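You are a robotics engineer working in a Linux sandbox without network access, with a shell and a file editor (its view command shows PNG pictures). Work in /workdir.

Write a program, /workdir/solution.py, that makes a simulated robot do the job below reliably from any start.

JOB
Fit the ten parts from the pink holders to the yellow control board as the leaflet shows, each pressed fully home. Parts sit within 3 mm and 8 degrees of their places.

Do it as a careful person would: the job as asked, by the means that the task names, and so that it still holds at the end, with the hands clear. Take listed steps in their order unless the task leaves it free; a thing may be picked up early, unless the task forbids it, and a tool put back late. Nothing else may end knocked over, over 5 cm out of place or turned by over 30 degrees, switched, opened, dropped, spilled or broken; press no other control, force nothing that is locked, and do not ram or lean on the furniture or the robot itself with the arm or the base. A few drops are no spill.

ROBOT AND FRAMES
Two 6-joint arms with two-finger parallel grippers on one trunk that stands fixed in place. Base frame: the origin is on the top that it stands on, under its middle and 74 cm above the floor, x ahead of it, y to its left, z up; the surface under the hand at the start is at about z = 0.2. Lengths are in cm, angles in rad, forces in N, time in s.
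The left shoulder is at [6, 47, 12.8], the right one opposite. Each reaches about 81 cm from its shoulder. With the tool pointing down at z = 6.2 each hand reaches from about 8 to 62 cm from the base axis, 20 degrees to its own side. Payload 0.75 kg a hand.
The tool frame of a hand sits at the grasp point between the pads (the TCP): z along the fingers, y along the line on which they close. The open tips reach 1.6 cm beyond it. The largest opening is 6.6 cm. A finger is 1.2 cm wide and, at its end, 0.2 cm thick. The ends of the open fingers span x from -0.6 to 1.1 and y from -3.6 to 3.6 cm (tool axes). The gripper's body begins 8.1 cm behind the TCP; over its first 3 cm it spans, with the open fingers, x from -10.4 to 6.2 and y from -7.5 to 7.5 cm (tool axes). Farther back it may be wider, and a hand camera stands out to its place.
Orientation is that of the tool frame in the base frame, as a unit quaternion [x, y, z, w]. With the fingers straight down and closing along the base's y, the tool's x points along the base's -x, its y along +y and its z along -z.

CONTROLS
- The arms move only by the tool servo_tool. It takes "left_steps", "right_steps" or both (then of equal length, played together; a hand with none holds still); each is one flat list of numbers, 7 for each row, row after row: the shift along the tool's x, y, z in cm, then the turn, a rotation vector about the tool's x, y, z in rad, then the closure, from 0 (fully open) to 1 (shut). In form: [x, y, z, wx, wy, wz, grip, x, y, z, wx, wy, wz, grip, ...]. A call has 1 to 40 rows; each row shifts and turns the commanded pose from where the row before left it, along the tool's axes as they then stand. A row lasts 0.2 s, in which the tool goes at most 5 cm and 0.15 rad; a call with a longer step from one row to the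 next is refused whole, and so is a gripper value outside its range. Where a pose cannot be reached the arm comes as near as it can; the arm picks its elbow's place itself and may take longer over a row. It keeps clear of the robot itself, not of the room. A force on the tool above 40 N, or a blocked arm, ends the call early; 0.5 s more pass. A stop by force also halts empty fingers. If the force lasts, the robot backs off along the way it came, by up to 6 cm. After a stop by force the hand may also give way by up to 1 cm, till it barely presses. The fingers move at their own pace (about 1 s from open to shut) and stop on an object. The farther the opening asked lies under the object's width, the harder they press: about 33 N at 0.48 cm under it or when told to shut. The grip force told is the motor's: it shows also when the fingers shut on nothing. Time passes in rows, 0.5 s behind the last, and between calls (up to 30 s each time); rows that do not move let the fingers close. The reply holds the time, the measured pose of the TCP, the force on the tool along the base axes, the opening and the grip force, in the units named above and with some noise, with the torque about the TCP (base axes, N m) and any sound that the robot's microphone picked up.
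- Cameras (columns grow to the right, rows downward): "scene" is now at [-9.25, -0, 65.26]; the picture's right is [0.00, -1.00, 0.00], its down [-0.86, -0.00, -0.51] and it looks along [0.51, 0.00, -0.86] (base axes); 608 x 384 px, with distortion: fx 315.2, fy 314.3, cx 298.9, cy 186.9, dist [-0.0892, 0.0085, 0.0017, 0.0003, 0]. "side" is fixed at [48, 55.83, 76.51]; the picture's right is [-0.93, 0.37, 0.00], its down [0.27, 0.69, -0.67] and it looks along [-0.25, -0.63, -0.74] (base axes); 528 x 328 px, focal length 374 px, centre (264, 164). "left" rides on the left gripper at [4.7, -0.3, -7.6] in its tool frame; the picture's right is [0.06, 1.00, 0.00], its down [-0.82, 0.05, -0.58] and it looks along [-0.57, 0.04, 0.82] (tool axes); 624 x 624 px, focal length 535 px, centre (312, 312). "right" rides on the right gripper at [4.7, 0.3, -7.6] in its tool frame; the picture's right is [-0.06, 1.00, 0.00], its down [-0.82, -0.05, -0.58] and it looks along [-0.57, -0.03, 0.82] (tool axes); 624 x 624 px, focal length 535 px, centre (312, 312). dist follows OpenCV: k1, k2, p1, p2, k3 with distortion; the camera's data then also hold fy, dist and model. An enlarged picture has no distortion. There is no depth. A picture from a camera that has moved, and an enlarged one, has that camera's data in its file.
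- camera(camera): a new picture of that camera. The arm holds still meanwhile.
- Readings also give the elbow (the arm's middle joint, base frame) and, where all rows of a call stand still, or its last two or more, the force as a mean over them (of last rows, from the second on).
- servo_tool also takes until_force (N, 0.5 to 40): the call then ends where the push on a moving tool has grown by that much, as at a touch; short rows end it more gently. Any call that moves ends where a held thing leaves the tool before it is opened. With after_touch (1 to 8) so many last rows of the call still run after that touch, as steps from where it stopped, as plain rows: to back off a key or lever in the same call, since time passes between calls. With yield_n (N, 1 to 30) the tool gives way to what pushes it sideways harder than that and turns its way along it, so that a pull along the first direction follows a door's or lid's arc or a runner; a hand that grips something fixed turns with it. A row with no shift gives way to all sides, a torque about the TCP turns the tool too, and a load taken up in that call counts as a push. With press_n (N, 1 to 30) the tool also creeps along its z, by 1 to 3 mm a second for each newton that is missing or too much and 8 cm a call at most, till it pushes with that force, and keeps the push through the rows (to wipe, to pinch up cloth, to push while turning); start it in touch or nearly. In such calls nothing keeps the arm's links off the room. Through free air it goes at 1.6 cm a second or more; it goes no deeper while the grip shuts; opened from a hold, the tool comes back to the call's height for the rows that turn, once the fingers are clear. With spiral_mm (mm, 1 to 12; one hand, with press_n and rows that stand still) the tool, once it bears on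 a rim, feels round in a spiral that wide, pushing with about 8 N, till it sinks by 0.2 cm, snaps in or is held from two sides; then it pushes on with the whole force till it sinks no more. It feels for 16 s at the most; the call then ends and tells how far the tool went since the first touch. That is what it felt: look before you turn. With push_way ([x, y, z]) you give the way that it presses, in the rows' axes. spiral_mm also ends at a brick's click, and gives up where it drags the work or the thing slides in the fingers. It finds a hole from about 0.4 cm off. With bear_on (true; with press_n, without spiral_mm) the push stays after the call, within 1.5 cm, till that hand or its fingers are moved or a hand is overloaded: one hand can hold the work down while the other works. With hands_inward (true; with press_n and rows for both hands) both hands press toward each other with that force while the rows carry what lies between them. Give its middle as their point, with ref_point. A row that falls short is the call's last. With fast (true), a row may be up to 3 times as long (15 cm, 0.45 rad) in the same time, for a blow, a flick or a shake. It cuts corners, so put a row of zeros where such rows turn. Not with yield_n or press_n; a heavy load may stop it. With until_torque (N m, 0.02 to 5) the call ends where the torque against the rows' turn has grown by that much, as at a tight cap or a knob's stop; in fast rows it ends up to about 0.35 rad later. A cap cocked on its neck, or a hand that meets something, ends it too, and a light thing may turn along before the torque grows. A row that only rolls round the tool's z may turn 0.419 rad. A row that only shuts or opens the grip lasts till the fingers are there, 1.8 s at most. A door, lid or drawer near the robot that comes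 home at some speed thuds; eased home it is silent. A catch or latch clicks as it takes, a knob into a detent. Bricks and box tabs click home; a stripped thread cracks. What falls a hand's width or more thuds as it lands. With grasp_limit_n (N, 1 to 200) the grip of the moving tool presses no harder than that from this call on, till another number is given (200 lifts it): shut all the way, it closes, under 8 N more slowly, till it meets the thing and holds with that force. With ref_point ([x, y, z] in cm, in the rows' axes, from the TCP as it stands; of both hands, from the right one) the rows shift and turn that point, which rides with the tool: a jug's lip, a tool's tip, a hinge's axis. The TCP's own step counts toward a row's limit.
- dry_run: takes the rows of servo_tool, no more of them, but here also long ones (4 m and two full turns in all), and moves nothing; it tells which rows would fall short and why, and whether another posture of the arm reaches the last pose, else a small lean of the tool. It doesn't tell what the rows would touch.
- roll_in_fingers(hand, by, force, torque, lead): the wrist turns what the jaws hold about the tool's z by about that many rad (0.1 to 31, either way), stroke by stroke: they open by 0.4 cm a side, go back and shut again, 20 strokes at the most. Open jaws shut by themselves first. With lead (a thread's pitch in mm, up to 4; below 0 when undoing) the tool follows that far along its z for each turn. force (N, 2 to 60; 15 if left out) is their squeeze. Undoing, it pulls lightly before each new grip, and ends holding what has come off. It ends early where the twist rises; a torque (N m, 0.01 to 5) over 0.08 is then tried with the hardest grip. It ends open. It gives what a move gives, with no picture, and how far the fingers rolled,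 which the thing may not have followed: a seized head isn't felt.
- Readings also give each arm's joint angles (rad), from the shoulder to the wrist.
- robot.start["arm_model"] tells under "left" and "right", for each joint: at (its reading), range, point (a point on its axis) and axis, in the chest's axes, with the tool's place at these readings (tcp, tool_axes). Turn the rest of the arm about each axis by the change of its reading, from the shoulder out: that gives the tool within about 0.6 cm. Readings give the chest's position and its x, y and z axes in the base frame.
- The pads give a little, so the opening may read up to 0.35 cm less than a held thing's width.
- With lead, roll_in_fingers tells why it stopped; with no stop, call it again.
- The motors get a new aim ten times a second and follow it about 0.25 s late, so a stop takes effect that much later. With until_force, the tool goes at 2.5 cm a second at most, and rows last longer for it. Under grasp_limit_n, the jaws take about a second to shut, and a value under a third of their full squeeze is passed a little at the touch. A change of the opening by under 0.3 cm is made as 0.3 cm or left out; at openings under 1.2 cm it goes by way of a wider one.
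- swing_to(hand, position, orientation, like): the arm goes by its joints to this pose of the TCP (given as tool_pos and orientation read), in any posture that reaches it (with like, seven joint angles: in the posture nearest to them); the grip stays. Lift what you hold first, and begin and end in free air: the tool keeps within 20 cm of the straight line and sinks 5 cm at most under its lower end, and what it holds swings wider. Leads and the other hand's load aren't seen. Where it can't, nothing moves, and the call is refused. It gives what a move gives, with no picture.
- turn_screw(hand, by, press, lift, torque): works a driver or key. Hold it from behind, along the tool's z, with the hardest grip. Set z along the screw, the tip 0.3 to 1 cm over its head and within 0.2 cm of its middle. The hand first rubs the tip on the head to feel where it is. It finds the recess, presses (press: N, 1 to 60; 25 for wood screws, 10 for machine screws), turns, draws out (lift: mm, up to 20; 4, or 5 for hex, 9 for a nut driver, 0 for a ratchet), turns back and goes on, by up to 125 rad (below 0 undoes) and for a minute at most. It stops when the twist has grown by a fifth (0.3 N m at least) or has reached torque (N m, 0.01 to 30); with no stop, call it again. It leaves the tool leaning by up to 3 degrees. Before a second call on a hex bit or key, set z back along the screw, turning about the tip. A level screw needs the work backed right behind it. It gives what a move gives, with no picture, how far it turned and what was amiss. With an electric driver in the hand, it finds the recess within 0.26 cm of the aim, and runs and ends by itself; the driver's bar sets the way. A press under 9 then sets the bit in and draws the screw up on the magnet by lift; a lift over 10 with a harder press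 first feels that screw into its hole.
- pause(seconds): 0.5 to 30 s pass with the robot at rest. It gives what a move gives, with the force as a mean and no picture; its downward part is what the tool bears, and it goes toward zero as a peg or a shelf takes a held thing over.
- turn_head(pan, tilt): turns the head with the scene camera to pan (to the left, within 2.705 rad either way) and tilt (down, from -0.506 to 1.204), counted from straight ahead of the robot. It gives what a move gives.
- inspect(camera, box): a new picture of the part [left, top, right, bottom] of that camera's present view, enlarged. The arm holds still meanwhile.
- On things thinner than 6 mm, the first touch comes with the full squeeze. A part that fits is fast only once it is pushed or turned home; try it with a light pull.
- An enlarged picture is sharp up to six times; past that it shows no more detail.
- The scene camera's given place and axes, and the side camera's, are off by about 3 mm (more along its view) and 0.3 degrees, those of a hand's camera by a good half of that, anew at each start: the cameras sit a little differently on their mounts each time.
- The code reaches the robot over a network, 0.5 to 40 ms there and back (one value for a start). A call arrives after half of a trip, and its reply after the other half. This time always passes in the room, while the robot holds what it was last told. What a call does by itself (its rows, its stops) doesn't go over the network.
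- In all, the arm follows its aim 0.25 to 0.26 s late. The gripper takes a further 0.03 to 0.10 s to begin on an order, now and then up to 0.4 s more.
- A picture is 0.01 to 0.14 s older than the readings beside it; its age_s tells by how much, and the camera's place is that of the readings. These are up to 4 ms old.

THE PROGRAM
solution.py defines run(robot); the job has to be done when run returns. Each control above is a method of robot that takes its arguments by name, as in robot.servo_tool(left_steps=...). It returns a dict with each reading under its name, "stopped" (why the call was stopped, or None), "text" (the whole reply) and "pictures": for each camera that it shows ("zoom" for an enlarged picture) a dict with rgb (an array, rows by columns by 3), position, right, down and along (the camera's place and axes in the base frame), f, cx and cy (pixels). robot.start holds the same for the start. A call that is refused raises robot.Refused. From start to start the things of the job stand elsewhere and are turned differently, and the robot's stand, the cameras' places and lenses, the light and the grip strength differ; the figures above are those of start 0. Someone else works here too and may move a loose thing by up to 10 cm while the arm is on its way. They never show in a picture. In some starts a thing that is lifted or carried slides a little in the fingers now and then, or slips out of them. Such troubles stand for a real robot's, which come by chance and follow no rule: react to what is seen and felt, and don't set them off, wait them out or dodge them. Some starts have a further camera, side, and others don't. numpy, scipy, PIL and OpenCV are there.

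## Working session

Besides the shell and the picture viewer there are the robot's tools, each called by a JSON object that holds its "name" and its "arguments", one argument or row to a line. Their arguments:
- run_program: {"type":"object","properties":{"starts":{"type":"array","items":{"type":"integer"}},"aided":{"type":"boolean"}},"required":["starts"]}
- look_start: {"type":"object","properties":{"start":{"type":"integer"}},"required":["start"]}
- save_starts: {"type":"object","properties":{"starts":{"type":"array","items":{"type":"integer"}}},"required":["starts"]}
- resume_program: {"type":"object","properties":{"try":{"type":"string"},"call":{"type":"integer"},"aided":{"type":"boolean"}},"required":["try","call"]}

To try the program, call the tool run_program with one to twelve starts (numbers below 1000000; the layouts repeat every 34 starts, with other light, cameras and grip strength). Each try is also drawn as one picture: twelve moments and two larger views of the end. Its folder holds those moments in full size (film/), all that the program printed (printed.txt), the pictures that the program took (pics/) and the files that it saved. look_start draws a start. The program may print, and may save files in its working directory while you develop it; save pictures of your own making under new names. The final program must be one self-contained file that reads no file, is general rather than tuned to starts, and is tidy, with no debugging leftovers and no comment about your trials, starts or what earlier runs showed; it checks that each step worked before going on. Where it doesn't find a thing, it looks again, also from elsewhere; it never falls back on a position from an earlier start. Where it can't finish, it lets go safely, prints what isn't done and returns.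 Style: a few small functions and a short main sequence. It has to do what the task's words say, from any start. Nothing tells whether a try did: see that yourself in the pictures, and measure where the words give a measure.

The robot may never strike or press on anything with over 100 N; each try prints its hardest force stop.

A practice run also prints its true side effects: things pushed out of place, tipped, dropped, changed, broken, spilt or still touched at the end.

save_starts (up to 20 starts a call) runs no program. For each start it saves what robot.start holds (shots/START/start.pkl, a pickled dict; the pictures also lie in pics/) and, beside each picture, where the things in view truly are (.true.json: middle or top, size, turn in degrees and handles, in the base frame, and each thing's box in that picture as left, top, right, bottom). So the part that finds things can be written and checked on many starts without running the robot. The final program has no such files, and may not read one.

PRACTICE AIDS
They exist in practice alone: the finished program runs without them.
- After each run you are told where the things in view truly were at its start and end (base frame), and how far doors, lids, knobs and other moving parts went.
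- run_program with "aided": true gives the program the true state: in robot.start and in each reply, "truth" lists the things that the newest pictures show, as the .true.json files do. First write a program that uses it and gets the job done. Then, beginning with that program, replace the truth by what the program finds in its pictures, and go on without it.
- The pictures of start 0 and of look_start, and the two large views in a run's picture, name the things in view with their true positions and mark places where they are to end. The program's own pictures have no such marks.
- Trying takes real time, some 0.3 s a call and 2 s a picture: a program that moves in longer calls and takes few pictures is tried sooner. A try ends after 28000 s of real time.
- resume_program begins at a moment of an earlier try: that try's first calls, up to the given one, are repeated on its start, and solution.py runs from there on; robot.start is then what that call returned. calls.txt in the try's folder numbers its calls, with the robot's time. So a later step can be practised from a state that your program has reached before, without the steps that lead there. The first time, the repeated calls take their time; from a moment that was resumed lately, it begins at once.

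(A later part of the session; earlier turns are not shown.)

View /workdir/tmp/ends037.png

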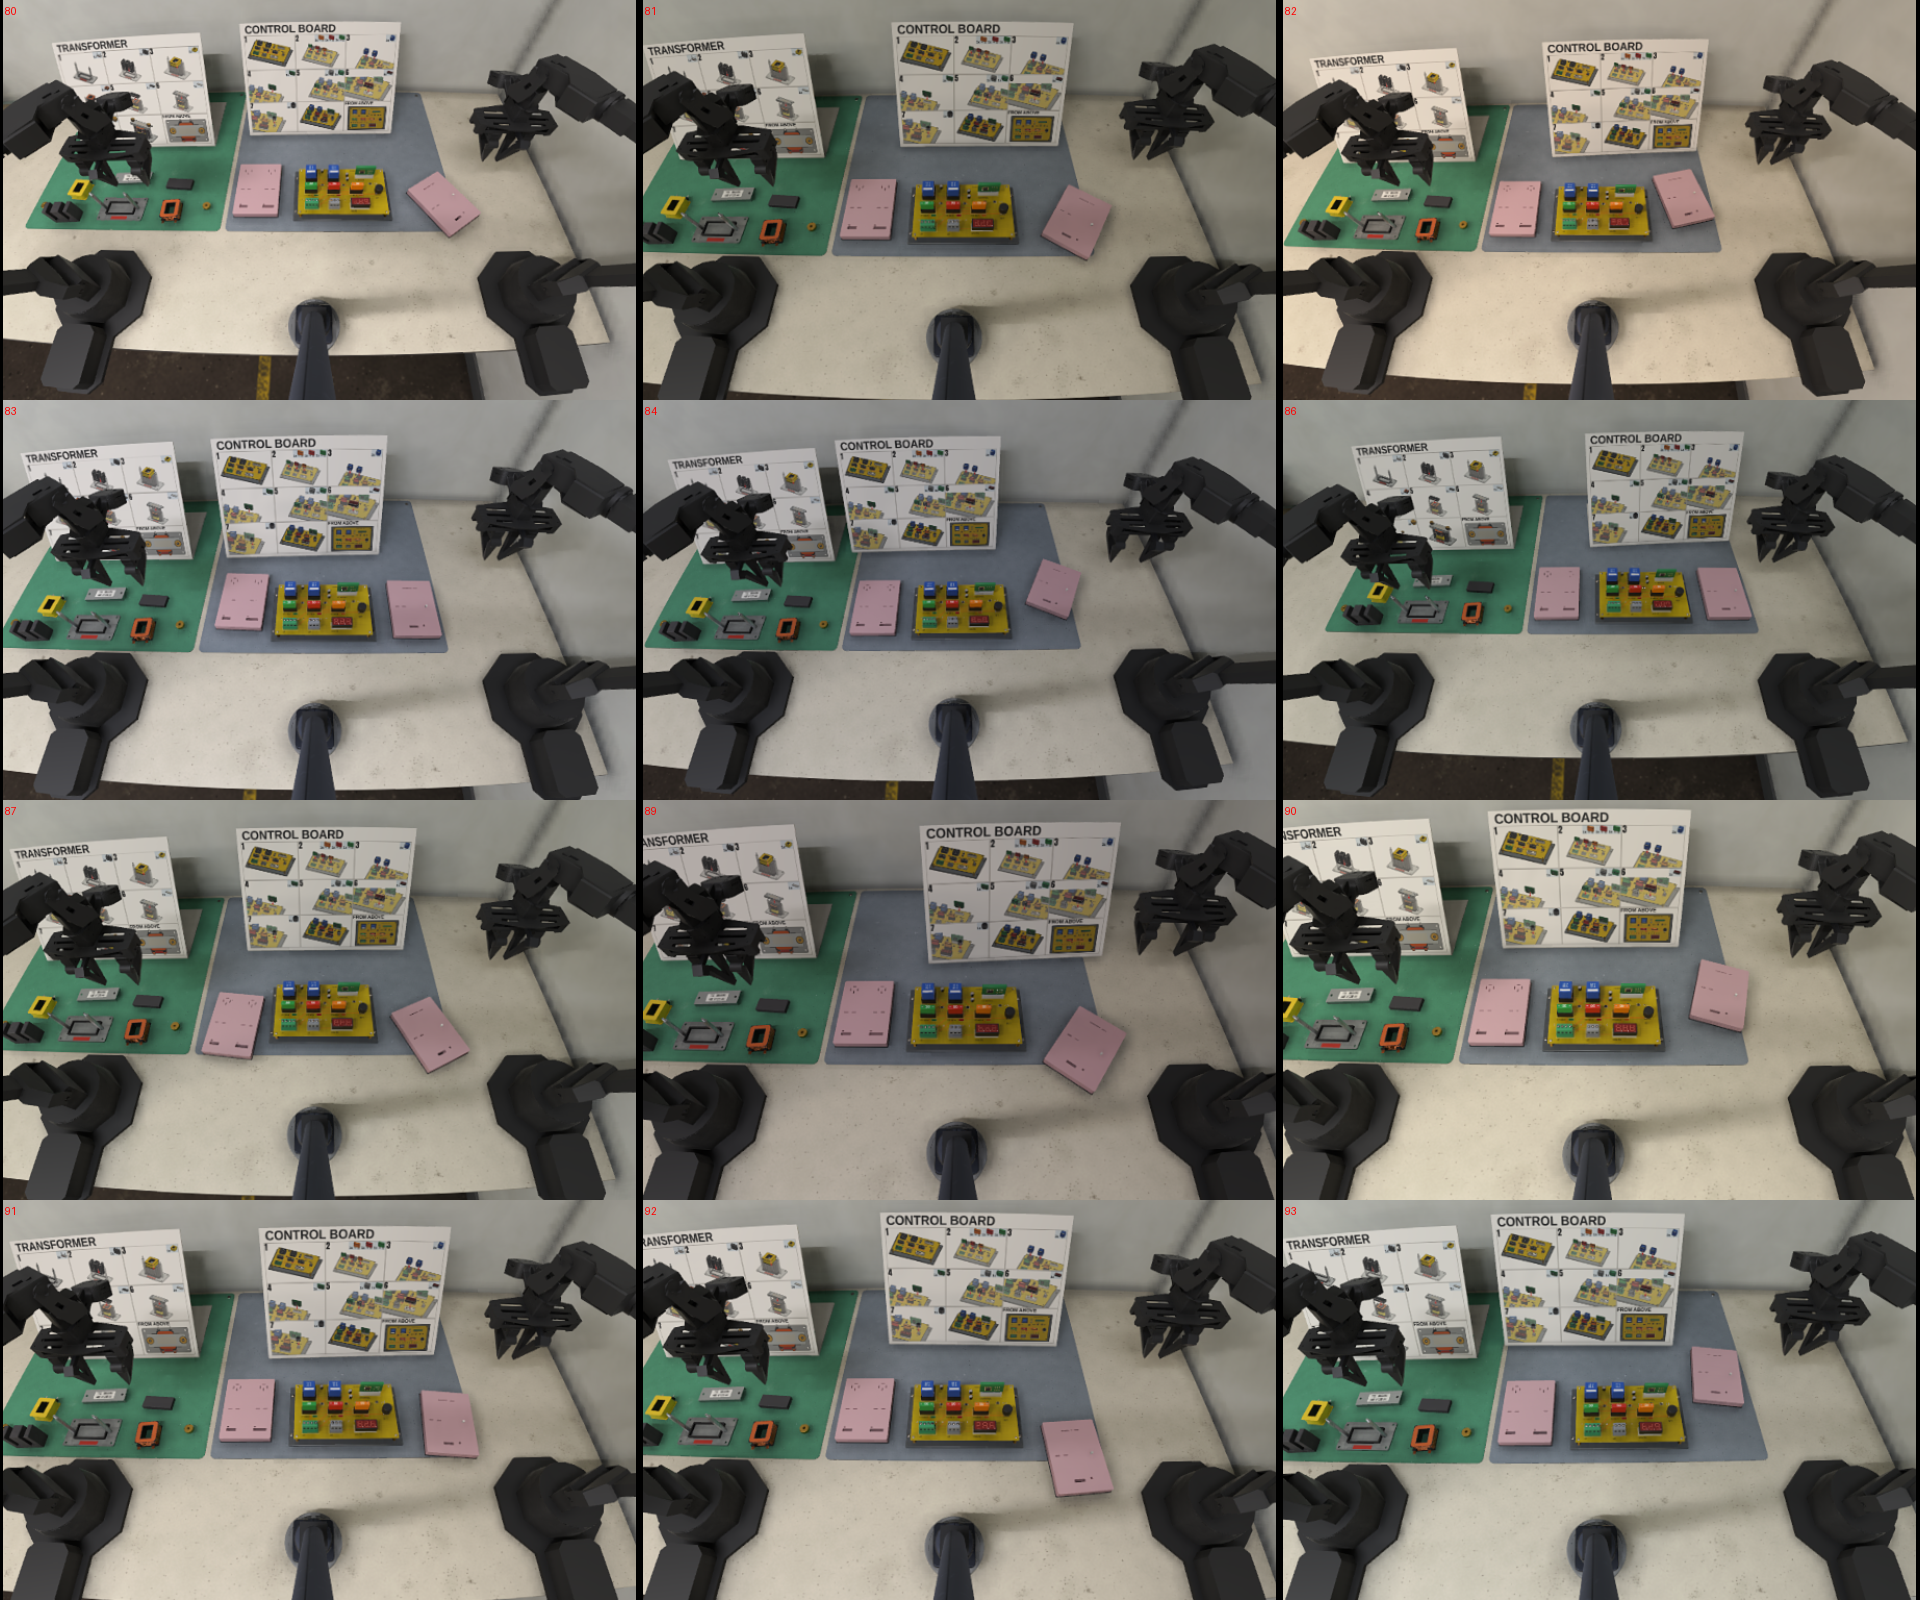

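```bash
cd /workdir && sed -n 1,420p solution.py
```

```text
"""Fits ten loose parts to the control board.

Parts and board are known as simple solids whose edges are fitted to the pictures. A part that lies
on its side is stood upright by passing it from one hand to the other. Watched by both hand cameras,
it is then steered into its socket, pressed home and checked. Lengths are in cm.
"""
import collections
import functools
import itertools

import cv2
import numpy as np
from numpy.linalg import inv, norm
from scipy.optimize import least_squares
from scipy.spatial import ConvexHull
from scipy.spatial.transform import Rotation

PI, UP = np.pi, np.array([0, 0, 1.0])


class Setback(Exception):
    """A step did not work out; it may be tried afresh."""


# ---------------------------------------------------------------- geometry

def unit(v):
    return v / (norm(v, axis=-1, keepdims=True) + 1e-12)


def rot(x=0.0, y=0.0, z=0.0):
    """The rotation matrix of a rotation vector."""
    return cv2.Rodrigues(np.array([x, y, z], float))[0]


def rotvec(R):
    return Rotation.from_matrix(R[:3, :3]).as_rotvec()


def frame(R=np.eye(3), p=(0, 0, 0)):
    T = np.eye(4)
    T[:3, :3], T[:3, 3] = R, p
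    return T


def shift(x=0.0, y=0.0, z=0.0):
    return frame(p=(x, y, z))


def turn(x=0.0, y=0.0, z=0.0):
    return frame(rot(x, y, z))


def apply(T, points):
    return np.asarray(points) @ T[:3, :3].T + T[:3, 3]


def between(A, B, share):
    return frame(A[:3, :3] @ rot(*share * rotvec(inv(A) @ B)), A[:3, 3] + share * (B - A)[:3, 3])


def difference(A, B):
    """Shift and turn that lead from pose B to pose A, along the world's axes."""
    return np.r_[(A - B)[:3, 3], rotvec(A[:3, :3] @ B[:3, :3].T)]


def alike(A, B, tolerance):
    """Whether two poses place the points within a few cm of their origin about equally."""
    return norm(difference(A, B) * [1, 1, 1, 3, 3, 3]) < tolerance


def on_ray(eye, point, height):
    """Where the line of sight through a point reaches a height."""
    return eye + (point - eye) * (height - eye[2]) / np.minimum(point[..., 2:] - eye[2], -3)


def raising(direction):
    """The smallest rotation that makes a direction point up."""
    n = unit(np.array(direction, float))
    axis = unit(np.cross(n, [0, 0, 1])) if abs(n[2]) < 0.99999 else np.array([1.0, 0, 0])
    return rot(*axis * np.arccos(np.clip(n[2], -1, 1)))


# ---------------------------------------------------------------- kinematics

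UPPER_ARM, FOREARM, HAND = 30.594, 30.0, 20.0
SHOULDERS = {"left": np.array([6, 47, 12.8]), "right": np.array([6, -47, 12.8])}
JOINT_LOW = np.array([-2.9, -1.5, 0.3, -2.2, 0.3, -2.96])
JOINT_HIGH = np.array([2.9, 1.33, 2.8, 2.2, 2.1, 2.96])
WALL = -53.3
DOWN = np.diag([-1.0, 1, -1])


def chain(side, q):
    """Elbow, wrist and tool pose at the joint angles q."""
    upper = rot(z=q[0]) @ rot(y=q[1])
    fore = upper @ rot(y=q[2])
    tool = fore @ rot(z=q[3]) @ rot(y=q[4]) @ rot(z=q[5])
    elbow = SHOULDERS[side] + UPPER_ARM * upper[:, 2]
    wrist = elbow + FOREARM * fore[:, 2]
    return elbow, wrist, frame(tool, wrist + HAND * tool[:, 2])


def forward(side, q):
    return chain(side, q)[2]


def backward(side, T):
    """The joint angles for a tool pose; a pose out of reach gives a straight elbow."""
    wrist = T[:3, 3] - HAND * T[:3, 2] - SHOULDERS[side]
    d = np.clip(norm(wrist), 1, UPPER_ARM + FOREARM - 1e-6)
    azimuth = np.arctan2(wrist[1], wrist[0])
    lift = np.arccos(wrist[2] / norm(wrist)) - np.arccos((UPPER_ARM**2 + d * d - FOREARM**2) / (2 * UPPER_ARM * d))
    bend = np.arccos((d * d - UPPER_ARM**2 - FOREARM**2) / (2 * UPPER_ARM * FOREARM))
    W = (rot(z=azimuth) @ rot(y=lift + bend)).T @ T[:3, :3]
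    return np.array([azimuth, lift, bend, np.arctan2(W[1, 2], W[0, 2]), np.arccos(np.clip(W[2, 2], -1, 1)),
                     np.arctan2(W[2, 1], -W[2, 0])])


def jacobian(side, q, point):
    """How a point of the tool shifts and turns with each joint."""
    here = forward(side, q) @ shift(*point)
    return np.array([difference(forward(side, q + 1e-4 * step) @ shift(*point), here) for step in np.eye(6)]).T / 1e-4


def leeway(side, q):
    """How far the nearest joint is from the end of its useful range, or the right elbow from the wall beside it."""
    elbow = SHOULDERS[side][1] + (UPPER_ARM * np.sin(q[1]) - 6) * np.sin(q[0])
    return min((q - JOINT_LOW).min(), (JOINT_HIGH - q).min(), (elbow - WALL) / 10)


# ---------------------------------------------------------------- solids

PAINT = dict(yellow=(180, 155, 22), black=(52, 50, 48), hole=(15, 15, 15), rim=(150, 150, 140), mint=(62, 150, 95),
             grey=(135, 135, 130), white=(210, 205, 185), green=(45, 140, 50), red=(175, 35, 30),
             orange=(215, 105, 25), blue=(35, 70, 155), brass=(135, 95, 25), steel=(160, 155, 140),
             plate=(80, 80, 75), deepmint=(30, 85, 50), deepgrey=(75, 75, 70), pcb=(28, 66, 33),
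             bar=(42, 100, 54), gold=(150, 115, 60), digit=(120, 28, 24), screw=(110, 100, 85), case=(38, 38, 36),
             pink=(195, 150, 145), paper=(220, 220, 215))


def block(paint, x, y, dx, dy, z0, z1, fillet=0.0):
    corners = itertools.product((x - dx / 2, x + dx / 2), (y - dy / 2, y + dy / 2), (z0, z1))
    return paint, np.array(list(corners), float), fillet


def mark(paint, x, y, dx, dy, z):
    return block(paint, x, y, dx, dy, z - 0.01, z + 0.003)


def post(paint, x, y, diameter, z0, z1, fillet=0.0, sides=20):
    angles = np.arange(sides) * 2 * PI / sides
    ring = np.c_[np.cos(angles), np.sin(angles)] * diameter / 2 + [x, y]
    return paint, np.array([[*point, z] for point in ring for z in (z0, z1)]), fillet


def placed(solids, T):
    return [(paint, apply(T, corners), fillet) for paint, corners, fillet in solids]


def facets(corners, step):
    """The planes of a convex solid, and samples of its edges with direction and both face normals."""
    hull = ConvexHull(corners)
    normals, samples = hull.equations[:, :3], []
    for i, neighbours in enumerate(hull.neighbors):
        for j in neighbours[(neighbours > i) & (normals[neighbours] @ normals[i] < 0.999)]:
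            a, b = corners[np.intersect1d(hull.simplices[i], hull.simplices[j])]
            count = max(1, int(norm(b - a) / step))
            along = (np.arange(count)[:, None] + 0.5) / count
            rest = np.r_[(b - a) / count, normals[i], normals[j]]
            samples.append(np.c_[a + along * (b - a), np.tile(rest, (count, 1))])
    return np.unique(hull.equations.round(5) + 0.0, axis=0), np.vstack(samples)


class Shape:
    """A union of painted convex solids."""

    def __init__(self, solids, step=0.12):
        planes, samples = zip(*(facets(corners, step) for _, corners, _ in solids))
        self.solids = solids
        self.paint = np.array([PAINT[paint] for paint, _, _ in solids], float)
        self.corners = np.vstack([corners for _, corners, _ in solids])
        self.planes = np.vstack(planes).astype("f4")
        self.first = np.cumsum([0] + [len(p) for p in planes[:-1]])
        self.points, self.steps, self.normal1, self.normal2 = np.hsplit(np.vstack(samples), 4)
        self.owner = np.repeat(np.arange(len(solids)), [len(s) for s in samples])
        self.fillet = np.array([fillet for _, _, fillet in solids])[self.owner, None]
        self.outline = np.vstack([self.corners, self.points])

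    def distance(self, points):
        """A lower bound of each point's distance; negative inside."""
        heights = self.planes[:, :3] @ points.T.astype("f4") + self.planes[:, 3:]
        return np.min([part.max(0) for part in np.split(heights, self.first[1:])], axis=0)

    def cast(self, eye, rays):
        """For each ray the distance to the first solid, its index (-1 for none) and the plane hit."""
        slope = self.planes[:, :3] @ rays.T.astype("f4") + np.float32(1e-9)
        reach = -(self.planes[:, :3] @ eye + self.planes[:, 3]).astype("f4")[:, None] / slope
        inward, outward = np.where(slope < 0, reach, np.float32(0)), np.where(slope > 0, reach, np.float32(1e9))
        enter = np.array([part.max(0) for part in np.split(inward, self.first[1:])])
        enter[enter >= [part.min(0) for part in np.split(outward, self.first[1:])]] = 1e9
        depth = enter.min(0)
        return depth, np.where(depth < 1e9, enter.argmin(0), -1), (inward == depth).argmax(0)

    def hides(self, eye, points):
        return self.cast(eye, unit(points - eye))[0] < norm(points - eye, axis=1) - 0.2

    def edges(self, eye, wanted=True):
        """The edge samples seen from the eye: point, step along the edge, side vector, paint on both sides."""
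        front1, front2 = [((eye - self.points) * n).sum(1) > 0 for n in (self.normal1, self.normal2)]
        sharp = (self.normal1 * self.normal2).sum(1) < 0.75
        i = np.flatnonzero(((front1 ^ front2) | (front1 & sharp)) & wanted)
        sight = self.points[i] - eye
        side = unit(np.cross(self.steps[i], sight))
        (depth1, hit1, face1), (depth2, hit2, face2) = [self.cast(eye, unit(sight + e * side)) for e in (-0.015, 0.015)]
        paint1, paint2 = [np.where(hit[:, None] < 0, np.nan, self.paint[hit]) for hit in (hit1, hit2)]
        flush = (paint1 == paint2).all(1) & ((self.planes[face1, :3] * self.planes[face2, :3]).sum(1) > 0.9)
        own1, own2, far = hit1 == self.owner[i], hit2 == self.owner[i], norm(sight, axis=1) - 0.15
        seen = (own1 | own2) & ~flush & (own1 | (depth1 > far)) & (own2 | (depth2 > far))
        middle = unit(self.normal1[i] + self.normal2[i])
        out = np.where((front1 & front2)[i, None], middle, side * np.sign((side * middle).sum(1))[:, None])
        rounded = self.points[i] + self.fillet[i] * (out - middle / (middle * self.normal1[i]).sum(1)[:, None])
        return rounded[seen], self.steps[i][seen], side[seen], paint1[seen], paint2[seen]


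def clearance(shape, T, other):
    """The gap between a shape at the pose T and another in its own frame."""
    near = other.outline[norm(other.outline - T[:3, 3], axis=1) < 30]
    gap = other.distance(apply(T, shape.outline)).min()
    return min(gap, shape.distance(apply(inv(T), near)).min()) if len(near) else gap


# ---------------------------------------------------------------- the board, the parts and the hand

MAT, HOLDER_HEIGHT, BOARD_HEIGHT, OPENING, TIP = 0.2, 2.0, 2.56, 6.6, 1.6


def slot(x, y, dx, dy, z):
    return [block("rim", x, y, dx + 0.19, dy + 0.19, z - 0.01, z + 0.001), mark("hole", x, y, dx, dy, z)]


def board_solids():
    """The board as it looks, with its origin in the middle of its top."""
    solids = [block("yellow", 0, 0, 13.6, 22, -0.16, 0)]
    for y in (7.8, 2.2):
        solids += [block("black", 4, y, 3, 3, 0, 1.3, 0.02)] + slot(4.8, y, 0.11, 0.64, 1.3)
        solids += slot(4, y + 0.8, 0.64, 0.11, 1.3) + slot(4, y - 0.8, 0.64, 0.11, 1.3) + slot(3.3, y, 0.64, 0.11, 1.3)
    for y, colour in ((7.8, "green"), (2.2, "red"), (-3.4, "orange")):
        solids += [block("black", -0.4, y, 1.1, 3.2, 0, 1.4, 0.02), mark(colour, -1.45, y - 1.2, 0.44, 0.94, 0)]
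        solids += slot(-0.4, y + 0.82, 0.11, 0.82, 1.4) + slot(-0.4, y - 0.82, 0.11, 0.82, 1.4)
    for y, width, colour in ((7.6, 3.35, "mint"), (2.2, 2.6, "grey")):
        solids += [block(colour, -4.6, y, 1.8, width, 0, 1, 0.02), mark("deep" + colour, -4.75, y, 0.57, width - 0.6, 1),
                   mark("deep" + colour, -4.08, y + width / 2 - 0.55, 0.2, 0.32, 1)]
    solids += [block("white", -4.6, -4, 1.6, 4.6, 0, 1, 0.02), mark("grey", -4.6, -3.3, 0.64, 2.18, 1),
               mark("grey", -4.3, -5.7, 0.48, 0.48, 1), block("white", 4.2, -5.8, 0.9, 4.6, 0, 1.1, 0.02),
               mark("grey", 4.2, -5.1, 0.34, 2.48, 1.1), mark("grey", 4.2, -7.15, 0.34, 1.18, 1.1)]
    return solids


BOARD = Shape(board_solids(), 0.2)
BOARD_BULK = [solid for solid in board_solids() if np.ptp(solid[1][:, 2]) > 0.5] + [
    block("yellow", 0, 0, 13.6, 22, -0.45, 0), block("plate", 0, 0, 15.6, 24, MAT - BOARD_HEIGHT, MAT + 0.4 - BOARD_HEIGHT),
    block("steel", -0.8, -8.8, 1.3, 1.3, 0, 0.7), block("steel", -0.8, -8.8, 0.6, 0.6, 0, 2.2),
    block("black", 5.7, 5, 0.8, 0.8, 0, 1.2), block("black", 3.6, -1.3, 2, 0.8, 0, 1.2),
    *(block("brass", x, y, 0.6, 0.6, -2, 0.2) for x in (-6.2, 6.2) for y in (-10.4, 10.4))]
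ROBOT_BULK = [post("case", 0, 0, 11, 0, 9, sides=8), post("case", -2, 0, 7, 0, 22, sides=8),
              *(post("case", 5, y, size, 0, z, sides=8) for y in (-47, 47) for size, z in ((19, 14), (25, 2)))]


HOLDER = Shape([block("pink", 0, 0, 15.2, 10.8, 0.3, 1.8, 0.1), block("case", 0, 0, 15.6, 11.2, 0, 0.3)], 0.3)


def finger(gap, sign):
    sections = ((TIP, -0.35, 0.85, 0, 0.2), (-4.4, -2.2, 2.7, 0.3, 2.8), (-8, -2.2, 2.7, 0.5, 2.9))
    return "case", np.array([[x, sign * (gap / 2 + y), z] for z, x0, x1, y0, y1 in sections
                             for x in (x0, x1) for y in (y0, y1)]), 0.0


@functools.lru_cache(None)
def hand_shape(gap, whole=True):
    body = [block("case", 0, 0, 6, 15, -11, -8.1), block("case", 4.6, 0, 3.2, 1.8, -11, -7.7),
            block("case", -7.3, 0, 8.8, 4.6, -13.4, -8.4), block("case", 0, 0, 7, 7, -23, -11)]
    return Shape([finger(gap, 1), finger(gap, -1)] + body * whole, 0.5)


class Part:
    """A part in the frame of its seat: the origin under the middle of its body, z up."""

    def __init__(self, name, solids, seat, lies, stands=(), twins=(), spins=1, sunk=0.0, bore=0.0):
        """lies, stands: the directions that point up when it rests firmly, or less so; twins: other poses that look
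        nearly alike; spins: in how many ways it fits; sunk: its depth in a holder; bore: how far it goes onto a shaft."""
        self.name, self.seat, self.sunk = name, shift(*seat), sunk
        self.lies, self.rests = lies, [*lies, *stands]
        self.shape, self.twins = Shape(solids), [np.eye(4), *twins]
        self.spins, self.round = [turn(z=2 * PI * k / spins) for k in range(spins)], spins > 2
        low, high = self.shape.corners.min(0), self.shape.corners.max(0)
        self.body, self.middle = np.array([*(high - low)[:2], high[2]]), (low + high) / 2
        self.stroke, self.tip = bore or -low[2], np.array([0, 0, low[2]])
        self.bulk = [solid for solid in solids if np.ptp(solid[1], axis=0).min() > 0.05]


FLAT = [(1, 0, 0), (-1, 0, 0)]
ON_END, UPRIGHT, UPSIDE_DOWN = [(0, 1, 0), (0, -1, 0)], [(0, 0, 1)], [(0, 0, -1)]
ASKEW = [up for up in itertools.product((-1, 0, 1), repeat=3) if np.abs(up).sum() > 1]


def fuse(colour, y):
    solids = [block(colour, 0, 0, 0.8, 2.86, 0, 2.1, 0.1), block(colour, 0, 0, 0.87, 2.9, 1.84, 2.14, 0.07),
              *(block("steel", 0, side, 0.09, 0.81, -1.25, 0) for side in (-0.82, 0.82))]
    return Part(f"{colour} fuse", solids, (-0.4, y, 1.4), FLAT[:1], ON_END[:1] + UPSIDE_DOWN, spins=2)


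def relay(name, y):
    solids = [block("blue", 0, 0, 2.6, 2.6, 0, 2.5, 0.17), block("brass", 0.8, 0, 0.09, 0.62, -1.1, 0),
              *(block("brass", *place, 0.62, 0.09, -1.1, 0) for place in ((0, 0.8), (0, -0.8), (-0.7, 0))),
              mark("white", -0.9, 0, 0.4, 2.12, 2.5)]
    return Part(f"relay {name}", solids, (4, y, 1.3), FLAT + ON_END + UPSIDE_DOWN, UPRIGHT,
                [turn(z=k * PI / 2) for k in (1, 2, 3)])


def card():
    solids = [block("bar", 0, 0, 0.58, 5, 2.5, 3.3, 0.09), block("pcb", 0, 0, 0.15, 5, 0, 2.6),
              block("pcb", 0, 0.7, 0.15, 2.26, -0.8, 0), block("pcb", 0, -1.35, 0.15, 0.96, -0.8, 0),
              block("gold", -0.07, 0.8, 0.02, 1.4, 0.5, 1.9), block("case", -0.13, 0.8, 0.12, 0.96, 0.72, 1.68),
              *(block("gold", -0.07, y, 0.02, 0.2, z, z + 0.34) for y in (-1.7, -1.2, -0.7) for z in (0.51, 1.43))]
    return Part("controller card", solids, (4.2, -5.8, 1.1), FLAT, UPRIGHT, [turn(z=PI)], sunk=0.8)


def plug(name, colour, poles, y):
    width = 0.75 * poles
    solids = [block(colour, 0, 0, 1.4, width, 0, 1.64, 0.08), block(colour, -0.15, 0, 0.54, width - 0.3, -0.8, 0, 0.02),
              block(colour, 0.52, width / 2 - 0.39, 0.17, 0.3, -0.8, 0, 0.02),
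              *(post("screw", 0.095, 0.75 * (i + 0.5) - width / 2, 0.55, 1.63, 1.7, sides=10) for i in range(poles))]
    return Part(f"{name} plug", solids, (-4.6, y, 1), FLAT + UPSIDE_DOWN, ON_END + UPRIGHT, [turn(z=PI)])


def display():
    solids = [block("case", 0, 0, 2.2, 4.6, 0, 1.3, 0.04), mark("digit", 0, 0, 1.88, 4.26, 1.3),
              block("case", 0, 0.7, 0.42, 2, -0.8, 0), block("case", 0.31, -1.7, 0.28, 0.28, -0.8, 0),
              *(mark("white", -0.67, y, 0.17, 0.17, 1.303) for y in (0.7, -0.61, -1.92))]
    tilted = [(0.64, 0, 0.77), (-0.64, 0, 0.77)]
    return Part("display", solids, (-4.6, -4, 1), FLAT + UPSIDE_DOWN + tilted, ON_END + UPRIGHT, [turn(z=PI)])


def knob():
    body = np.vstack([post("case", 0, 0, 2.01, 0, 1.41)[1], post("case", 0, 0, 1.72, 1, 1.6)[1]])
    solids = [("case", body, 0.0), post("hole", 0, 0, 0.65, -0.003, 0.01, sides=10)]
    return Part("knob", solids, (-0.8, -8.8, 1.14), FLAT[:1] + UPRIGHT + UPSIDE_DOWN, (), [shift(z=1.6) @ turn(x=PI)],
                spins=12, bore=1.05)


def parts_in_order():
    return [fuse("green", 7.8), fuse("red", 2.2), fuse("orange", -3.4), relay("K1", 7.8), relay("K2", 2.2), card(),
            plug("green", "mint", 4, 7.6), plug("grey", "grey", 3, 2.2), display(), knob()]


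# ---------------------------------------------------------------- fitting shapes to pictures

def camera_pose(picture):
    axes = Rotation.from_matrix(np.array([picture["right"], picture["down"], picture["along"]]).T)
    return frame(axes.as_matrix(), picture["position"])


def grid(xs, ys):
    return np.dstack(np.meshgrid(xs, ys))


class View:
    """An undistorted picture, the camera's pose, and the (shape, pose) pairs that may hide things in it."""

    def __init__(self, picture, pose, gain=1.0, blockers=()):
        self.image = cv2.GaussianBlur(picture["rgb"] * np.float32(gain), (0, 0), 0.7)
        self.f, self.centre = picture["f"], np.array([picture["cx"], picture["cy"]]) - 0.5
        self.size = np.array(self.image.shape[1::-1])
        self.picture, self.pose, self.eye, self.blockers = picture, pose, pose[:3, 3], list(blockers)

    def pixels(self, points):
        local = (points - self.eye) @ self.pose[:3, :3]
        return local[..., :2] / np.maximum(local[..., 2:], 0.1) * self.f + self.centre

    def rays(self, pixels):
        flat = (pixels - self.centre) / self.f
        return unit(np.concatenate([flat, np.ones_like(flat[..., :1])], -1)) @ self.pose[:3, :3].T

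    def colours(self, pixels, blur=0.0):
        image = cv2.GaussianBlur(self.image, (0, 0), blur) if blur > 0.6 else self.image
        return cv2.remap(image, pixels.astype("f4"), None, cv2.INTER_LINEAR, borderMode=cv2.BORDER_REPLICATE)

    def cast(self, shape, T, rays):
        return shape.cast(apply(inv(T), self.eye), rays @ T[:3, :3])

    def inside(self, pixels):
        return ((pixels > 2) & (pixels < self.size - 3)).all(-1)

    def shows(self, points):
        seen = self.inside(self.pixels(points))
        for shape, T in self.blockers:
            sight = points[seen] - self.eye
            seen[seen] = self.cast(shape, T, unit(sight))[0] > norm(sight, axis=1) - 0.1
        return seen

    def scale(self, point):
        """Pixels per cm at a point."""
        return self.f / max(1.0, (point - self.eye) @ self.pose[:3, 2])


def likeness(colours, paint):
    """From 0 to 1: how well colours agree with a paint. The more vivid the paint, the less its shading counts."""
    pale = (0.25 + 0.75 * paint.min(-1) / paint.max(-1))[..., None]
    paint = paint * np.clip(colours.sum(-1, keepdims=True) / paint.sum(-1, keepdims=True), pale, pale**-0.3)
    hue = ((unit(colours + 25) - unit(paint + 25)) ** 2).sum(-1)
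    light = np.abs(np.log((colours.sum(-1) + 40) / (paint.sum(-1) + 40)) + 0.1)
    return np.exp(-hue / 0.13**2 / 2 - (np.maximum(light - 0.35, 0) / 0.3) ** 2 / 2)


def visible_edges(shape, T, view):
    points, steps, sides, paint1, paint2 = shape.edges(apply(inv(T), view.eye), view.inside(view.pixels(apply(T, shape.points))))
    seen = view.shows(apply(T, points))
    return points[seen], steps[seen], sides[seen], paint1[seen], paint2[seen]
```

```bash
cd /workdir && sed -n 420,830p solution.py
```

```text
def match(edges, T, view, reach):
    """For each edge sample the best picture edge across it: its pixel, the normal, a weight, the sample's length."""
    points, steps, sides, paint1, paint2 = edges
    pixels = view.pixels(apply(T, points))
    along = view.pixels(apply(T, points + steps)) - pixels
    normals = unit(along[:, ::-1] * [1, -1])
    normals *= np.sign(((view.pixels(apply(T, points + 0.01 * sides)) - pixels) * normals).sum(1))[:, None]
    offsets = np.arange(-reach - 3, reach + 4.0)
    profile = view.colours(pixels[:, None] + offsets[:, None] * normals[:, None])
    slope = (profile[:, 4:-2] - profile[:, 2:-4]) / 2
    open1, open2 = np.isnan(paint1[:, :1]), np.isnan(paint2[:, :1])
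    paint1, paint2 = np.where(open1, paint2, paint1)[:, None], np.where(open2, paint1, paint2)[:, None]
    like1, like2 = likeness(profile[:, 1:-5], paint1), likeness(profile[:, 5:-1], paint2)
    agree = np.where(open1, 1 - 0.7 * like1, 0.15 + 0.85 * like1) * np.where(open2, 1 - 0.7 * like2, 0.15 + 0.85 * like2)
    strength = np.where((paint1 != paint2).any(2), np.maximum((slope * unit(paint2 - paint1)).sum(2), 0), norm(slope, axis=2))
    peak = (strength[:, 1:-1] > strength[:, :-2]) & (strength[:, 1:-1] >= strength[:, 2:])
    score = peak * (strength / (strength + 4) * agree)[:, 1:-1] * np.exp(-(offsets[4:-4] / reach) ** 2)
    rows, best = np.arange(len(points)), score.argmax(1)
    a, b, c = strength[rows, best], strength[rows, best + 1], strength[rows, best + 2]
    offset = offsets[best + 4] + np.clip((a - c) / (2 * (a - 2 * b + c) - 1e-6), -0.5, 0.5)
    return pixels + offset[:, None] * normals, normals, score[rows, best], norm(along, axis=1)


def fit(shape, T, views, spread, reaches=(8, 5, 3, 3), prior=None, axes=np.eye(3)):
    """Moves a shape till its edges lie on those in the pictures.

    spread says how far it may stray from the prior pose, along and about the given axes."""
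    prior, axes = T if prior is None else prior, np.kron(np.eye(2), axes)
    stiffness = axes * 8 / np.array(spread) ** 2 @ axes.T
    for reach in reaches:
        seen = [(view, visible_edges(shape, T, view)) for view in views]
        matches = [(view, edges[0], *match(edges, T, view, reach)[:3]) for view, edges in seen if len(edges[0]) >= 10]
        for _ in range(3):
            matrix, vector = stiffness, stiffness @ difference(prior, T)
            for view, samples, targets, normals, weights in matches:
                points = apply(T, samples)
                local = (points - view.eye) @ view.pose[:3, :3]
                error = ((targets - view.pixels(points)) * normals).sum(1)
                pull = np.c_[normals, -(normals * local[:, :2]).sum(1) / local[:, 2]] * view.f / local[:, 2:] @ view.pose[:3, :3].T
                J = np.c_[pull, np.cross(points - T[:3, 3], pull)]
                weighted = J.T * weights / (1 + (error / (reach / 3)) ** 2)
                matrix, vector = matrix + weighted @ J, vector + weighted @ error
            step = np.linalg.solve(matrix, vector)
            T = frame(rot(*step[3:]) @ T[:3, :3], T[:3, 3] + step[:3])
    return T


def balanced_share(normals, lengths, shares):
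    """The share of the edges that is found, which is high only if they are found running all ways."""
    found, shown = [np.linalg.det(normals.T * (lengths * share) @ normals) for share in (shares, 1)]
    return np.sqrt(max(found, 0) / (shown + 1e-6))


def agreement(shape, T, view):
    """The share of the edges that the picture bears out in the right colours, and their length in view, in cm."""
    edges = visible_edges(shape, T, view)
    if len(edges[0]) < 10:
        return 0.0, 0.0
    targets, normals, weights, lengths = match(edges, T, view, 4)
    scale = view.scale(T[:3, 3])
    error = ((targets - view.pixels(apply(T, edges[0]))) * normals).sum(1) / max(1, scale / 35)
    return balanced_share(normals, lengths, weights * np.exp(-error**2 / 2)), lengths.sum() / scale


def quality(shape, T, view):
    """The share of the edges that the picture shows in any colour: over 0.5 where the pose is right, else under 0.4."""
    points, steps = visible_edges(shape, T, view)[:2]
    if len(points) < 10:
        return 0.0
    pixels, pitch = view.pixels(apply(T, points)), max(1, view.scale(T[:3, 3]) / 30)
    along = view.pixels(apply(T, points + steps)) - pixels
    normals = unit(along[:, ::-1] * [1, -1])
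    window = grid(np.arange(-1, 2), np.arange(-2, 3)).reshape(-1, 2) * pitch @ np.stack([unit(along), normals], 1)
    light = np.log(view.colours(pixels[:, None] + window, pitch / 2) + 20).reshape(-1, 5, 3, 3)
    across = (((light[:, 2:] - light[:, :-2]).mean(2) / 2) ** 2).mean(2)
    aslant = (((light[:, 1:-1, 2] - light[:, 1:-1, 0]) / 2) ** 2).mean(2)
    return balanced_share(normals, norm(along, axis=1), (across / (across + 8 * aslant + 0.02**2)).max(1))


def gradients(image):
    """The products of the brightness's slopes along x and y at each pixel: xx, yy and xy."""
    light = np.log(image + 20)
    gx, gy = cv2.Sobel(light, -1, 1, 0) / 8, cv2.Sobel(light, -1, 0, 1) / 8
    return (gx * gx).mean(2), (gy * gy).mean(2), (gx * gy).mean(2)


class Patch:
    """Maps of the edge directions and paints around a place in a view, for trying many poses quickly."""
    SCALE = 16

    def __init__(self, part, view, place, radius):
        self.part, self.view, self.radius = part, view, radius
        self.zoom = self.SCALE / view.scale(place)
        half = int((radius + 3.6) * self.SCALE)
        self.width, self.origin = 2 * half + 1, view.pixels(place) - half / self.zoom
        pixels = grid(np.arange(self.width), np.arange(self.width)) / self.zoom + self.origin
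        image = view.colours(pixels, 0.4 / self.zoom)
        coarse = view.rays(pixels[::3, ::3]).reshape(-1, 3) * (norm(place - view.eye) - 0.4) + view.eye
        seen = view.shows(coarse).reshape(pixels[::3, ::3].shape[:2]).astype("f4")
        seen = cv2.resize(seen, image.shape[:2])
        xx, yy, xy = gradients(image)
        angle, strength = np.arctan2(2 * xy, xx - yy) / 2, (xx + yy) / (xx + yy + 0.022**2)
        edges = np.array([cv2.GaussianBlur(cv2.dilate(strength * np.cos(angle - k * PI / 8) ** 8, np.ones((3, 3))), (0, 0), 0.8)
                          for k in range(8)])
        self.edges = (edges - 0.5 * edges.mean(0) - 0.25) * seen
        self.paints = np.array([(2 * likeness(image, paint) * novelty(image, self.SCALE) - 1) * seen
                                for paint in part.shape.paint], "f4")

    def cells(self, points):
        return (self.view.pixels(points) - self.origin) * self.zoom

    def score(self, T, shifts=np.zeros((1, 2), int)):
        shape, stride = self.part.shape, [1, self.width]
        points, steps = shape.edges(apply(inv(T), self.view.eye))[:2]
        cells = self.cells(apply(T, points))
        along = self.cells(apply(T, points + steps)) - cells
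        bins = np.round(np.arctan2(along[:, 1], along[:, 0]) / PI * 8 + 4).astype(int) % 8
        low, high = cells.min(0).astype(int), cells.max(0)
        area = grid(np.arange(low[0], high[0], 3), np.arange(low[1], high[1], 3)).reshape(-1, 2).astype(int)
        hit = self.view.cast(shape, T, self.view.rays(area / self.zoom + self.origin))[1]
        edge = self.edges.take((bins * self.width**2 + cells.round().astype(int) @ stride)[:, None] + shifts @ stride, mode="clip")
        paint = self.paints.take((hit * self.width**2 + area @ stride)[hit >= 0, None] + shifts @ stride, mode="clip")
        return norm(along, axis=1) @ edge / self.SCALE + paint.sum(0) * (3 / self.SCALE) ** 2

    def slide(self, T, normal):
        """The best place for the part within the plane with this normal, and its score."""
        steps = np.arange(-self.radius * self.SCALE, self.radius * self.SCALE + 1, 2 if self.radius > 0.7 else 1).astype(int)
        shifts = grid(steps, steps).reshape(-1, 2)
        scores = self.score(T, shifts)
        ray = self.view.rays(self.view.pixels(T[:3, 3]) + shifts[scores.argmax()] / self.zoom)
        return scores.max(), frame(T[:3, :3], self.view.eye + ray * ((T[:3, 3] - self.view.eye) @ normal) / (ray @ normal))

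    def evidence(self, T):
        """How much speaks for a pose, roughly in cm of edge."""
        share, length = agreement(self.part.shape, T, self.view)
        return length * (1.2 * (share - 0.15) + 0.6 * (quality(self.part.shape, T, self.view) - 0.45)) + 0.5 * self.score(T)[0]


def novelty(image, scale):
    """From 0 to 1: how much each pixel stands out from the background around it."""
    small = cv2.resize(np.clip(image, 0, 255).astype("u1"), None, fx=4 / scale, fy=4 / scale, interpolation=cv2.INTER_AREA)
    background = cv2.resize(cv2.medianBlur(small, 29), image.shape[1::-1]).astype("f4")
    return 1 - np.exp(-(np.log((image + 20) / (background + 20)) ** 2).mean(2) / 0.08**2)


def resting(part, R, place, floor):
    lowest = (part.shape.corners @ R.T)[:, 2].min() + part.sunk * (R[2, 2] > 0.9)
    return frame(R, [*(place - R @ part.middle)[:2], floor - lowest])


def floors(world, eye, place):
    """The heights of the surfaces on which a thing that is seen toward a place may rest."""
    return [MAT] + [floor for floor in (HOLDER_HEIGHT, BOARD_HEIGHT) if world.distance(np.array(
        [[*on_ray(eye, place, floor + z)[:2], floor - 0.08] for z in (0.5, 1.1, 1.7)])).min() < 0]


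def search(part, view, place, world, ups):
    """The poses in which the part may lie toward a place, as (evidence, quality, pose), best first."""
    found, body = [], np.vstack([part.shape.corners[part.shape.corners[:, 2] > 0.3], part.body * UP / 2])
    for floor in floors(world, view.eye, place):
        spot, peaks = on_ray(view.eye, place, floor + 1), []
        patch = Patch(part, view, spot, 1.8)
        for up in ups:
            yaws = [0.0] if part.round and not any(up[:2]) else np.arange(30) * PI / 15
            ring = [patch.slide(resting(part, rot(z=yaw) @ raising(up), spot, floor), UP) for yaw in yaws]
            peaks += [ring[i] for i in range(len(ring)) if ring[i][0] >= max(ring[i - 1][0], ring[(i + 1) % len(ring)][0])]
        for _, T in sorted(peaks, key=lambda peak: -peak[0])[:10]:
            T = fit(part.shape, T, [view], (0.6, 0.6, 0.25, 0.3, 0.3, 0.4), (12, 8, 5, 3, 3)[int(view.scale(spot) < 35):])
            unlikely = 6 * max(0, -0.2 - world.distance(apply(T, body)).min()) + 1.5 * (floor == BOARD_HEIGHT)
            found.append((patch.evidence(T) - unlikely, quality(part.shape, T, view), T))
    return sorted(found, key=lambda entry: -entry[0])


def search_closely(part, view, place, world):
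    """Like search, but where no resting pose is convincing it also tries those of a part that leans on something."""
    found = search(part, view, place, world, part.rests)
    for attempt in range(3):
        if found[0][1] < 0.68:
            leaning = [[0.4 * np.cos(angle), 0.4 * np.sin(angle), 1] @ found[0][2][:3, :3] for angle in np.arange(8) * PI / 4]
            more = search(part, view, place, world, ASKEW if attempt == 1 else leaning)
            found = sorted(found + [(evidence - 1.5, *rest) for evidence, *rest in more], key=lambda entry: -entry[0])
    return [entry for k, entry in enumerate(found) if not any(alike(entry[2], better[2], 0.4) for better in found[:k])]


def follow(part, T, view, spread, axes=np.eye(3)):
    """Finds a part again near a pose; returns the new pose and the patch of the view around it."""
    patch = Patch(part, view, apply(T, part.middle), max(0.4, 2 * spread[0]))
    return fit(part.shape, patch.slide(T, view.pose[:3, 2])[1], [view], spread, prior=T, axes=axes), patch


def fit_board(view, T, slack):
    """The board's pose in a view that may be aimed wrongly by `slack` pixels, and the share of its edges found."""
    if slack > 12:
        pixels = grid(*(np.arange(-slack, size + slack, 6) for size in view.size))
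        rays = view.rays(pixels.reshape(-1, 2))
        expected = (view.cast(BOARD, T, rays)[1] == 0).reshape(pixels.shape[:2]).astype("f4") * 2 - 1
        seen = view.shows(view.eye + 12 * rays).reshape(expected.shape)
        yellow = (likeness(view.colours(pixels), BOARD.paint[0]) * 2 - 1) * seen
        margin = slack // 6
        scores = cv2.matchTemplate(expected, yellow[margin:-margin, margin:-margin].astype("f4"), cv2.TM_CCORR)
        across, down = (margin - np.array(cv2.minMaxLoc(scores)[3])) * 6 / view.f
        T = view.pose @ turn(-down, across) @ inv(view.pose) @ T
    spread = np.array([1, 1, 1, 0.05, 0.05, 0.05]) * min(1, slack / 40)
    T = fit(BOARD, T, [view], spread, (20, 14, 9, 5, 3, 3) if slack > 12 else (12, 7, 4, 3))
    return T, agreement(BOARD, T, view)[0]


def white_balance(view, T):
    """The gains that give the tops of the white sockets their nominal colour."""
    points = apply(T, [[x, y, z] for x, middle, z in ((-5.2, -4, 1), (-3.95, -4, 1), (3.88, -5.8, 1.1), (4.52, -5.8, 1.1))
                       for y in middle + np.arange(-2, 2.1, 0.25)])
    points = points[view.shows(points)]
    return PAINT["white"] / np.median(view.colours(view.pixels(points)[None])[0], axis=0) if len(points) > 10 else np.ones(3)


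# ---------------------------------------------------------------- one arm

STILL = np.array([0.5, 0.6, 1, 2, 2, 4]) * 1e-3
STIFFNESS = np.array([240, 240, 240, 60, 60, 30]) * 100.0
PARKED = {"left": frame(DOWN, (24, 36, 20)), "right": frame(DOWN, (30, -36, 20))}


class Arm:
    """Works in true poses: it makes up for the joints' zero errors, their sag and their friction."""

    def __init__(self, cell, side):
        self.cell, self.side = cell, side
        self.offset, self.base, self.fix, self.bias = np.zeros(6), np.zeros(3), np.eye(4), np.zeros(6)
        self.aim = self.joints()
        self.given_mount = self.mount = inv(self.pose()) @ camera_pose(cell.robot.start["pictures"][side])
        self.grip, self.gain, self.held, self.misses, self.snapped = 0.0, np.ones(3), None, [], False

    @property
    def other(self):
        return self.cell.arms["left" if self.side == "right" else "right"]

    @property
    def gap(self):
        return self.cell.reply[self.side + "_finger_gap"]

    @property
    def hand(self):
        return hand_shape(round(self.gap, 1))

    def joints(self):
        reply = self.cell.reply
        R = Rotation.from_quat(reply[self.side + "_orientation"]).as_matrix()
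        return backward(self.side, frame(R, reply[self.side + "_tool_pos"])) + self.offset

    def pose(self, q=None):
        return self.fix @ shift(*self.base) @ forward(self.side, self.joints() if q is None else q)

    def solve(self, T):
        return backward(self.side, inv(self.fix @ shift(*self.base)) @ T)

    def leeway(self, T):
        return leeway(self.side, self.solve(T) - self.offset)

    def aim_for(self, q, way):
        """The aim that brings joints to q, turning these ways: it leads them against the arm's weight and friction."""
        elbow, wrist, _ = chain(self.side, q)
        lever = (0.25 * elbow + 0.75 * wrist - SHOULDERS[self.side])[:2] @ [np.cos(q[0]), np.sin(q[0])]
        sag, slack = np.array([[0, 2.2 + 0.43 * lever, 9, 0, 0, 0], [3.5, 2 + 0.22 * lever, 6, 2.5, 1.5, 5]]) * 1e-3
        return q - self.offset + self.bias - sag + slack * np.sign(way)

    def play(self, aims, rest=1, **options):
        """Sends the joints through these aims."""
        rows = []
        for aim in aims:
            for count in itertools.count(1):
                poses = [forward(self.side, self.aim + (aim - self.aim) * k / count) for k in range(count + 1)]
                steps = [inv(a) @ b for a, b in zip(poses, poses[1:])]
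                if all(norm(step[:3, 3]) < 3.5 and np.trace(step) > 2 + 2 * np.cos(0.14) for step in steps):
                    break
            rows += [[*step[:3, 3], *rotvec(step), self.grip] for step in steps]
            self.aim = aim
        rows += [[0] * 6 + [self.grip]] * rest
        for first in range(0, len(rows), 40):
            numbers = [float(number) for row in rows[first:first + 40] for number in row]
            self.cell.reply = self.cell.robot.servo_tool(**{self.side + "_steps": numbers}, **options)
            self.snapped |= "snap" in self.cell.reply["text"]
            if self.cell.reply["stopped"]:
                self.aim = self.joints() - self.offset
                return False
        return True

    def open(self, gap):
        self.grip = float(np.clip(1 - gap / OPENING, 0, 1))
        self.play([])

    def glide(self, goal, pace=1.0, learn=True):
        """Goes straight to a pose, `pace` cm a row. Learns from where it comes to rest, unless it touches."""
        start, target = self.pose(), self.solve(goal)
        way, change = difference(goal, start), target - self.joints()
        count = int(max(norm(way[:3]) / pace, norm(way[3:]) / 0.1)) + 1
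        moving = np.abs(change) > STILL
        done = self.play([np.where(moving, self.aim_for(self.solve(between(start, goal, (k + 1) / count)), change), self.aim)
                          for k in range(count)])
        if done and learn:
            self.bias = self.bias + 0.5 * moving * np.clip(target - self.joints(), -0.015, 0.015)
        return done

    def settle(self, goal, tolerance, pace=1.0):
        """Glides to a pose and corrects what is left, a few times at most."""
        for attempt in range(5):
            moved, error = self.glide(goal, pace), norm(difference(goal, self.pose())[:3])
            resisted = attempt > 2 or norm(self.cell.reply[self.side + "_contact_force"]) > 20
            if not moved or (resisted and error > 0.6):
                raise Setback(f"the {self.side} arm met something")
            if error < tolerance * (1 + attempt / 4):
                break

    def dive(self, drop, force, point):
        """Lowers a point of the tool by `drop`, and then loads the joints' springs with a force straight down."""
        J = jacobian(self.side, self.joints(), point)
        low, load = self.aim - drop * inv(J)[:, 2], -force * J[2] / STIFFNESS
        self.play([(self.aim + low) / 2, low, low + load / 2, low + load], rest=5)

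    def push(self, force, point, rows=3, rest=1):
        """Sets the joints' springs so that a point of the tool presses straight down with this force."""
        q = self.joints()
        goal = self.aim_for(q, np.array([0, 1, 1, 0, 0, 0]) * force) - force * jacobian(self.side, q, point)[2] / STIFFNESS
        return self.play(np.linspace(self.aim, goal, rows + 1)[1:], rest)

    def press(self, forces, point):
        """Bears down harder and harder till something snaps home, and eases off again."""
        for force in forces:
            going = self.push(force, point)
            if self.snapped or not going:
                break
        if going:
            self.push(force, point, 1)
        self.push(0, point, rest=3)

    def room(self, T, hand):
        """The least gap between the hand at this pose and the table, the things on it and the other hand."""
        gaps = [apply(T, hand.corners)[:, 2].min() - MAT, clearance(hand, T, self.cell.world)]
        relative = inv(self.other.pose()) @ T
        return min(gaps + [clearance(hand, relative, self.other.hand)] * bool(norm(relative[:3, 3]) < 40))

    def detours(self, goal):
        """Lists of poses by way of which the hand might go to the goal, simplest first."""
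        side = np.sign(SHOULDERS[self.side][1])
        ends = [[[], [shift(z=max(2, 14 - T[2, 3])) @ T], [T @ shift(z=-8)], [shift(y=9 * side) @ T]] for T in (self.pose(), goal)]
        ways = [first + middle + last for middle in ([], [frame(DOWN, (24, 16 * side, 18))], [PARKED[self.side]])
                for first in ends[0] for last in ends[1]]
        return sorted(ways, key=len)

    def route(self, goal):
        """The joint angles by way of which the arm gets to a pose through free air, or None."""
        needed = min(3.0 if self.held else 1.5, self.room(self.pose(), self.hand) - 0.3, max(0, self.room(goal, self.hand)) - 0.3)
        best = (min(needed, 0.5) - 1e-6, None)
        for stops in self.detours(goal):
            path = [self.joints()] + [self.solve(T) for T in stops + [goal]]
            samples = np.vstack([np.linspace(a, b, 3 + int(np.abs(b - a) @ [20, 20, 15, 8, 8, 4]))[1:]
                                 for a, b in zip(path, path[1:])])
            if min(leeway(self.side, q - self.offset) for q in samples) < min(-0.05, leeway(self.side, self.aim) - 0.02):
                continue
            rooms = list(itertools.takewhile(lambda room: room > best[0], (self.room(self.pose(q), self.hand) for q in samples)))
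            best = (min(rooms), path) if len(rooms) == len(samples) else best
            if best[1] and best[0] >= needed:
                break
        return best[1]

    def travel(self, goal, path=None):
        path = path or self.route(goal)
        if path is None:
            raise Setback(f"no clear way for the {self.side} arm")
        if not self.play([self.aim_for(b, b - a) for a, b in zip(path, path[1:])], rest=2):
            raise Setback(f"the {self.side} arm met something")
        if np.abs(self.joints() - path[-1]).max() > 0.07:
            self.play([], rest=5)
        if np.abs(self.joints() - path[-1]).max() > 0.07:
            self.aim = self.aim_for(self.joints(), 0)
            raise Setback(f"the {self.side} arm was held up")

    @property
    def parked(self):
        return norm(difference(self.pose(), PARKED[self.side])[:3]) < 4

    def park(self):
        """Goes out of the way, and there sets the commanded pose outright, as a knock may have shifted it."""
        self.fix = np.eye(4)
        if not self.parked:
            self.travel(PARKED[self.side])
            T = forward(self.side, self.aim)
            self.cell.reply = self.cell.robot.swing_to(
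                hand=self.side, position=T[:3, 3].tolist(), orientation=Rotation.from_matrix(T[:3, :3]).as_quat().tolist(),
                like=list(self.cell.reply[self.side + "_joint angles"]))

    def view(self, target=None, zoom=1.0):
        """A picture of the hand camera, enlarged about a point."""
        robot, picture = self.cell.robot, self.cell.robot.start["pictures"][self.side]
        if zoom > 1:
            local = apply(inv(self.pose() @ self.mount), target)
            reply = robot.inspect(camera=self.side, box=zoom_box(picture, local, zoom))
        else:
            reply = robot.camera(camera=self.side)
        view = self.posed(next(iter(reply["pictures"].values())))
        return view

    def posed(self, picture):
        q = backward(self.side, camera_pose(picture) @ inv(self.given_mount)) + self.offset
        blockers = [(hand_shape(round(self.gap, 1), False), self.pose(q)), (self.other.hand, self.other.pose())]
        view = View(picture, self.pose(q) @ self.mount, self.gain, blockers)
        view.joints, view.tool = q, self.pose(q)
        return view

    def board_view(self, hiding, target=None, zoom=1.0):
```

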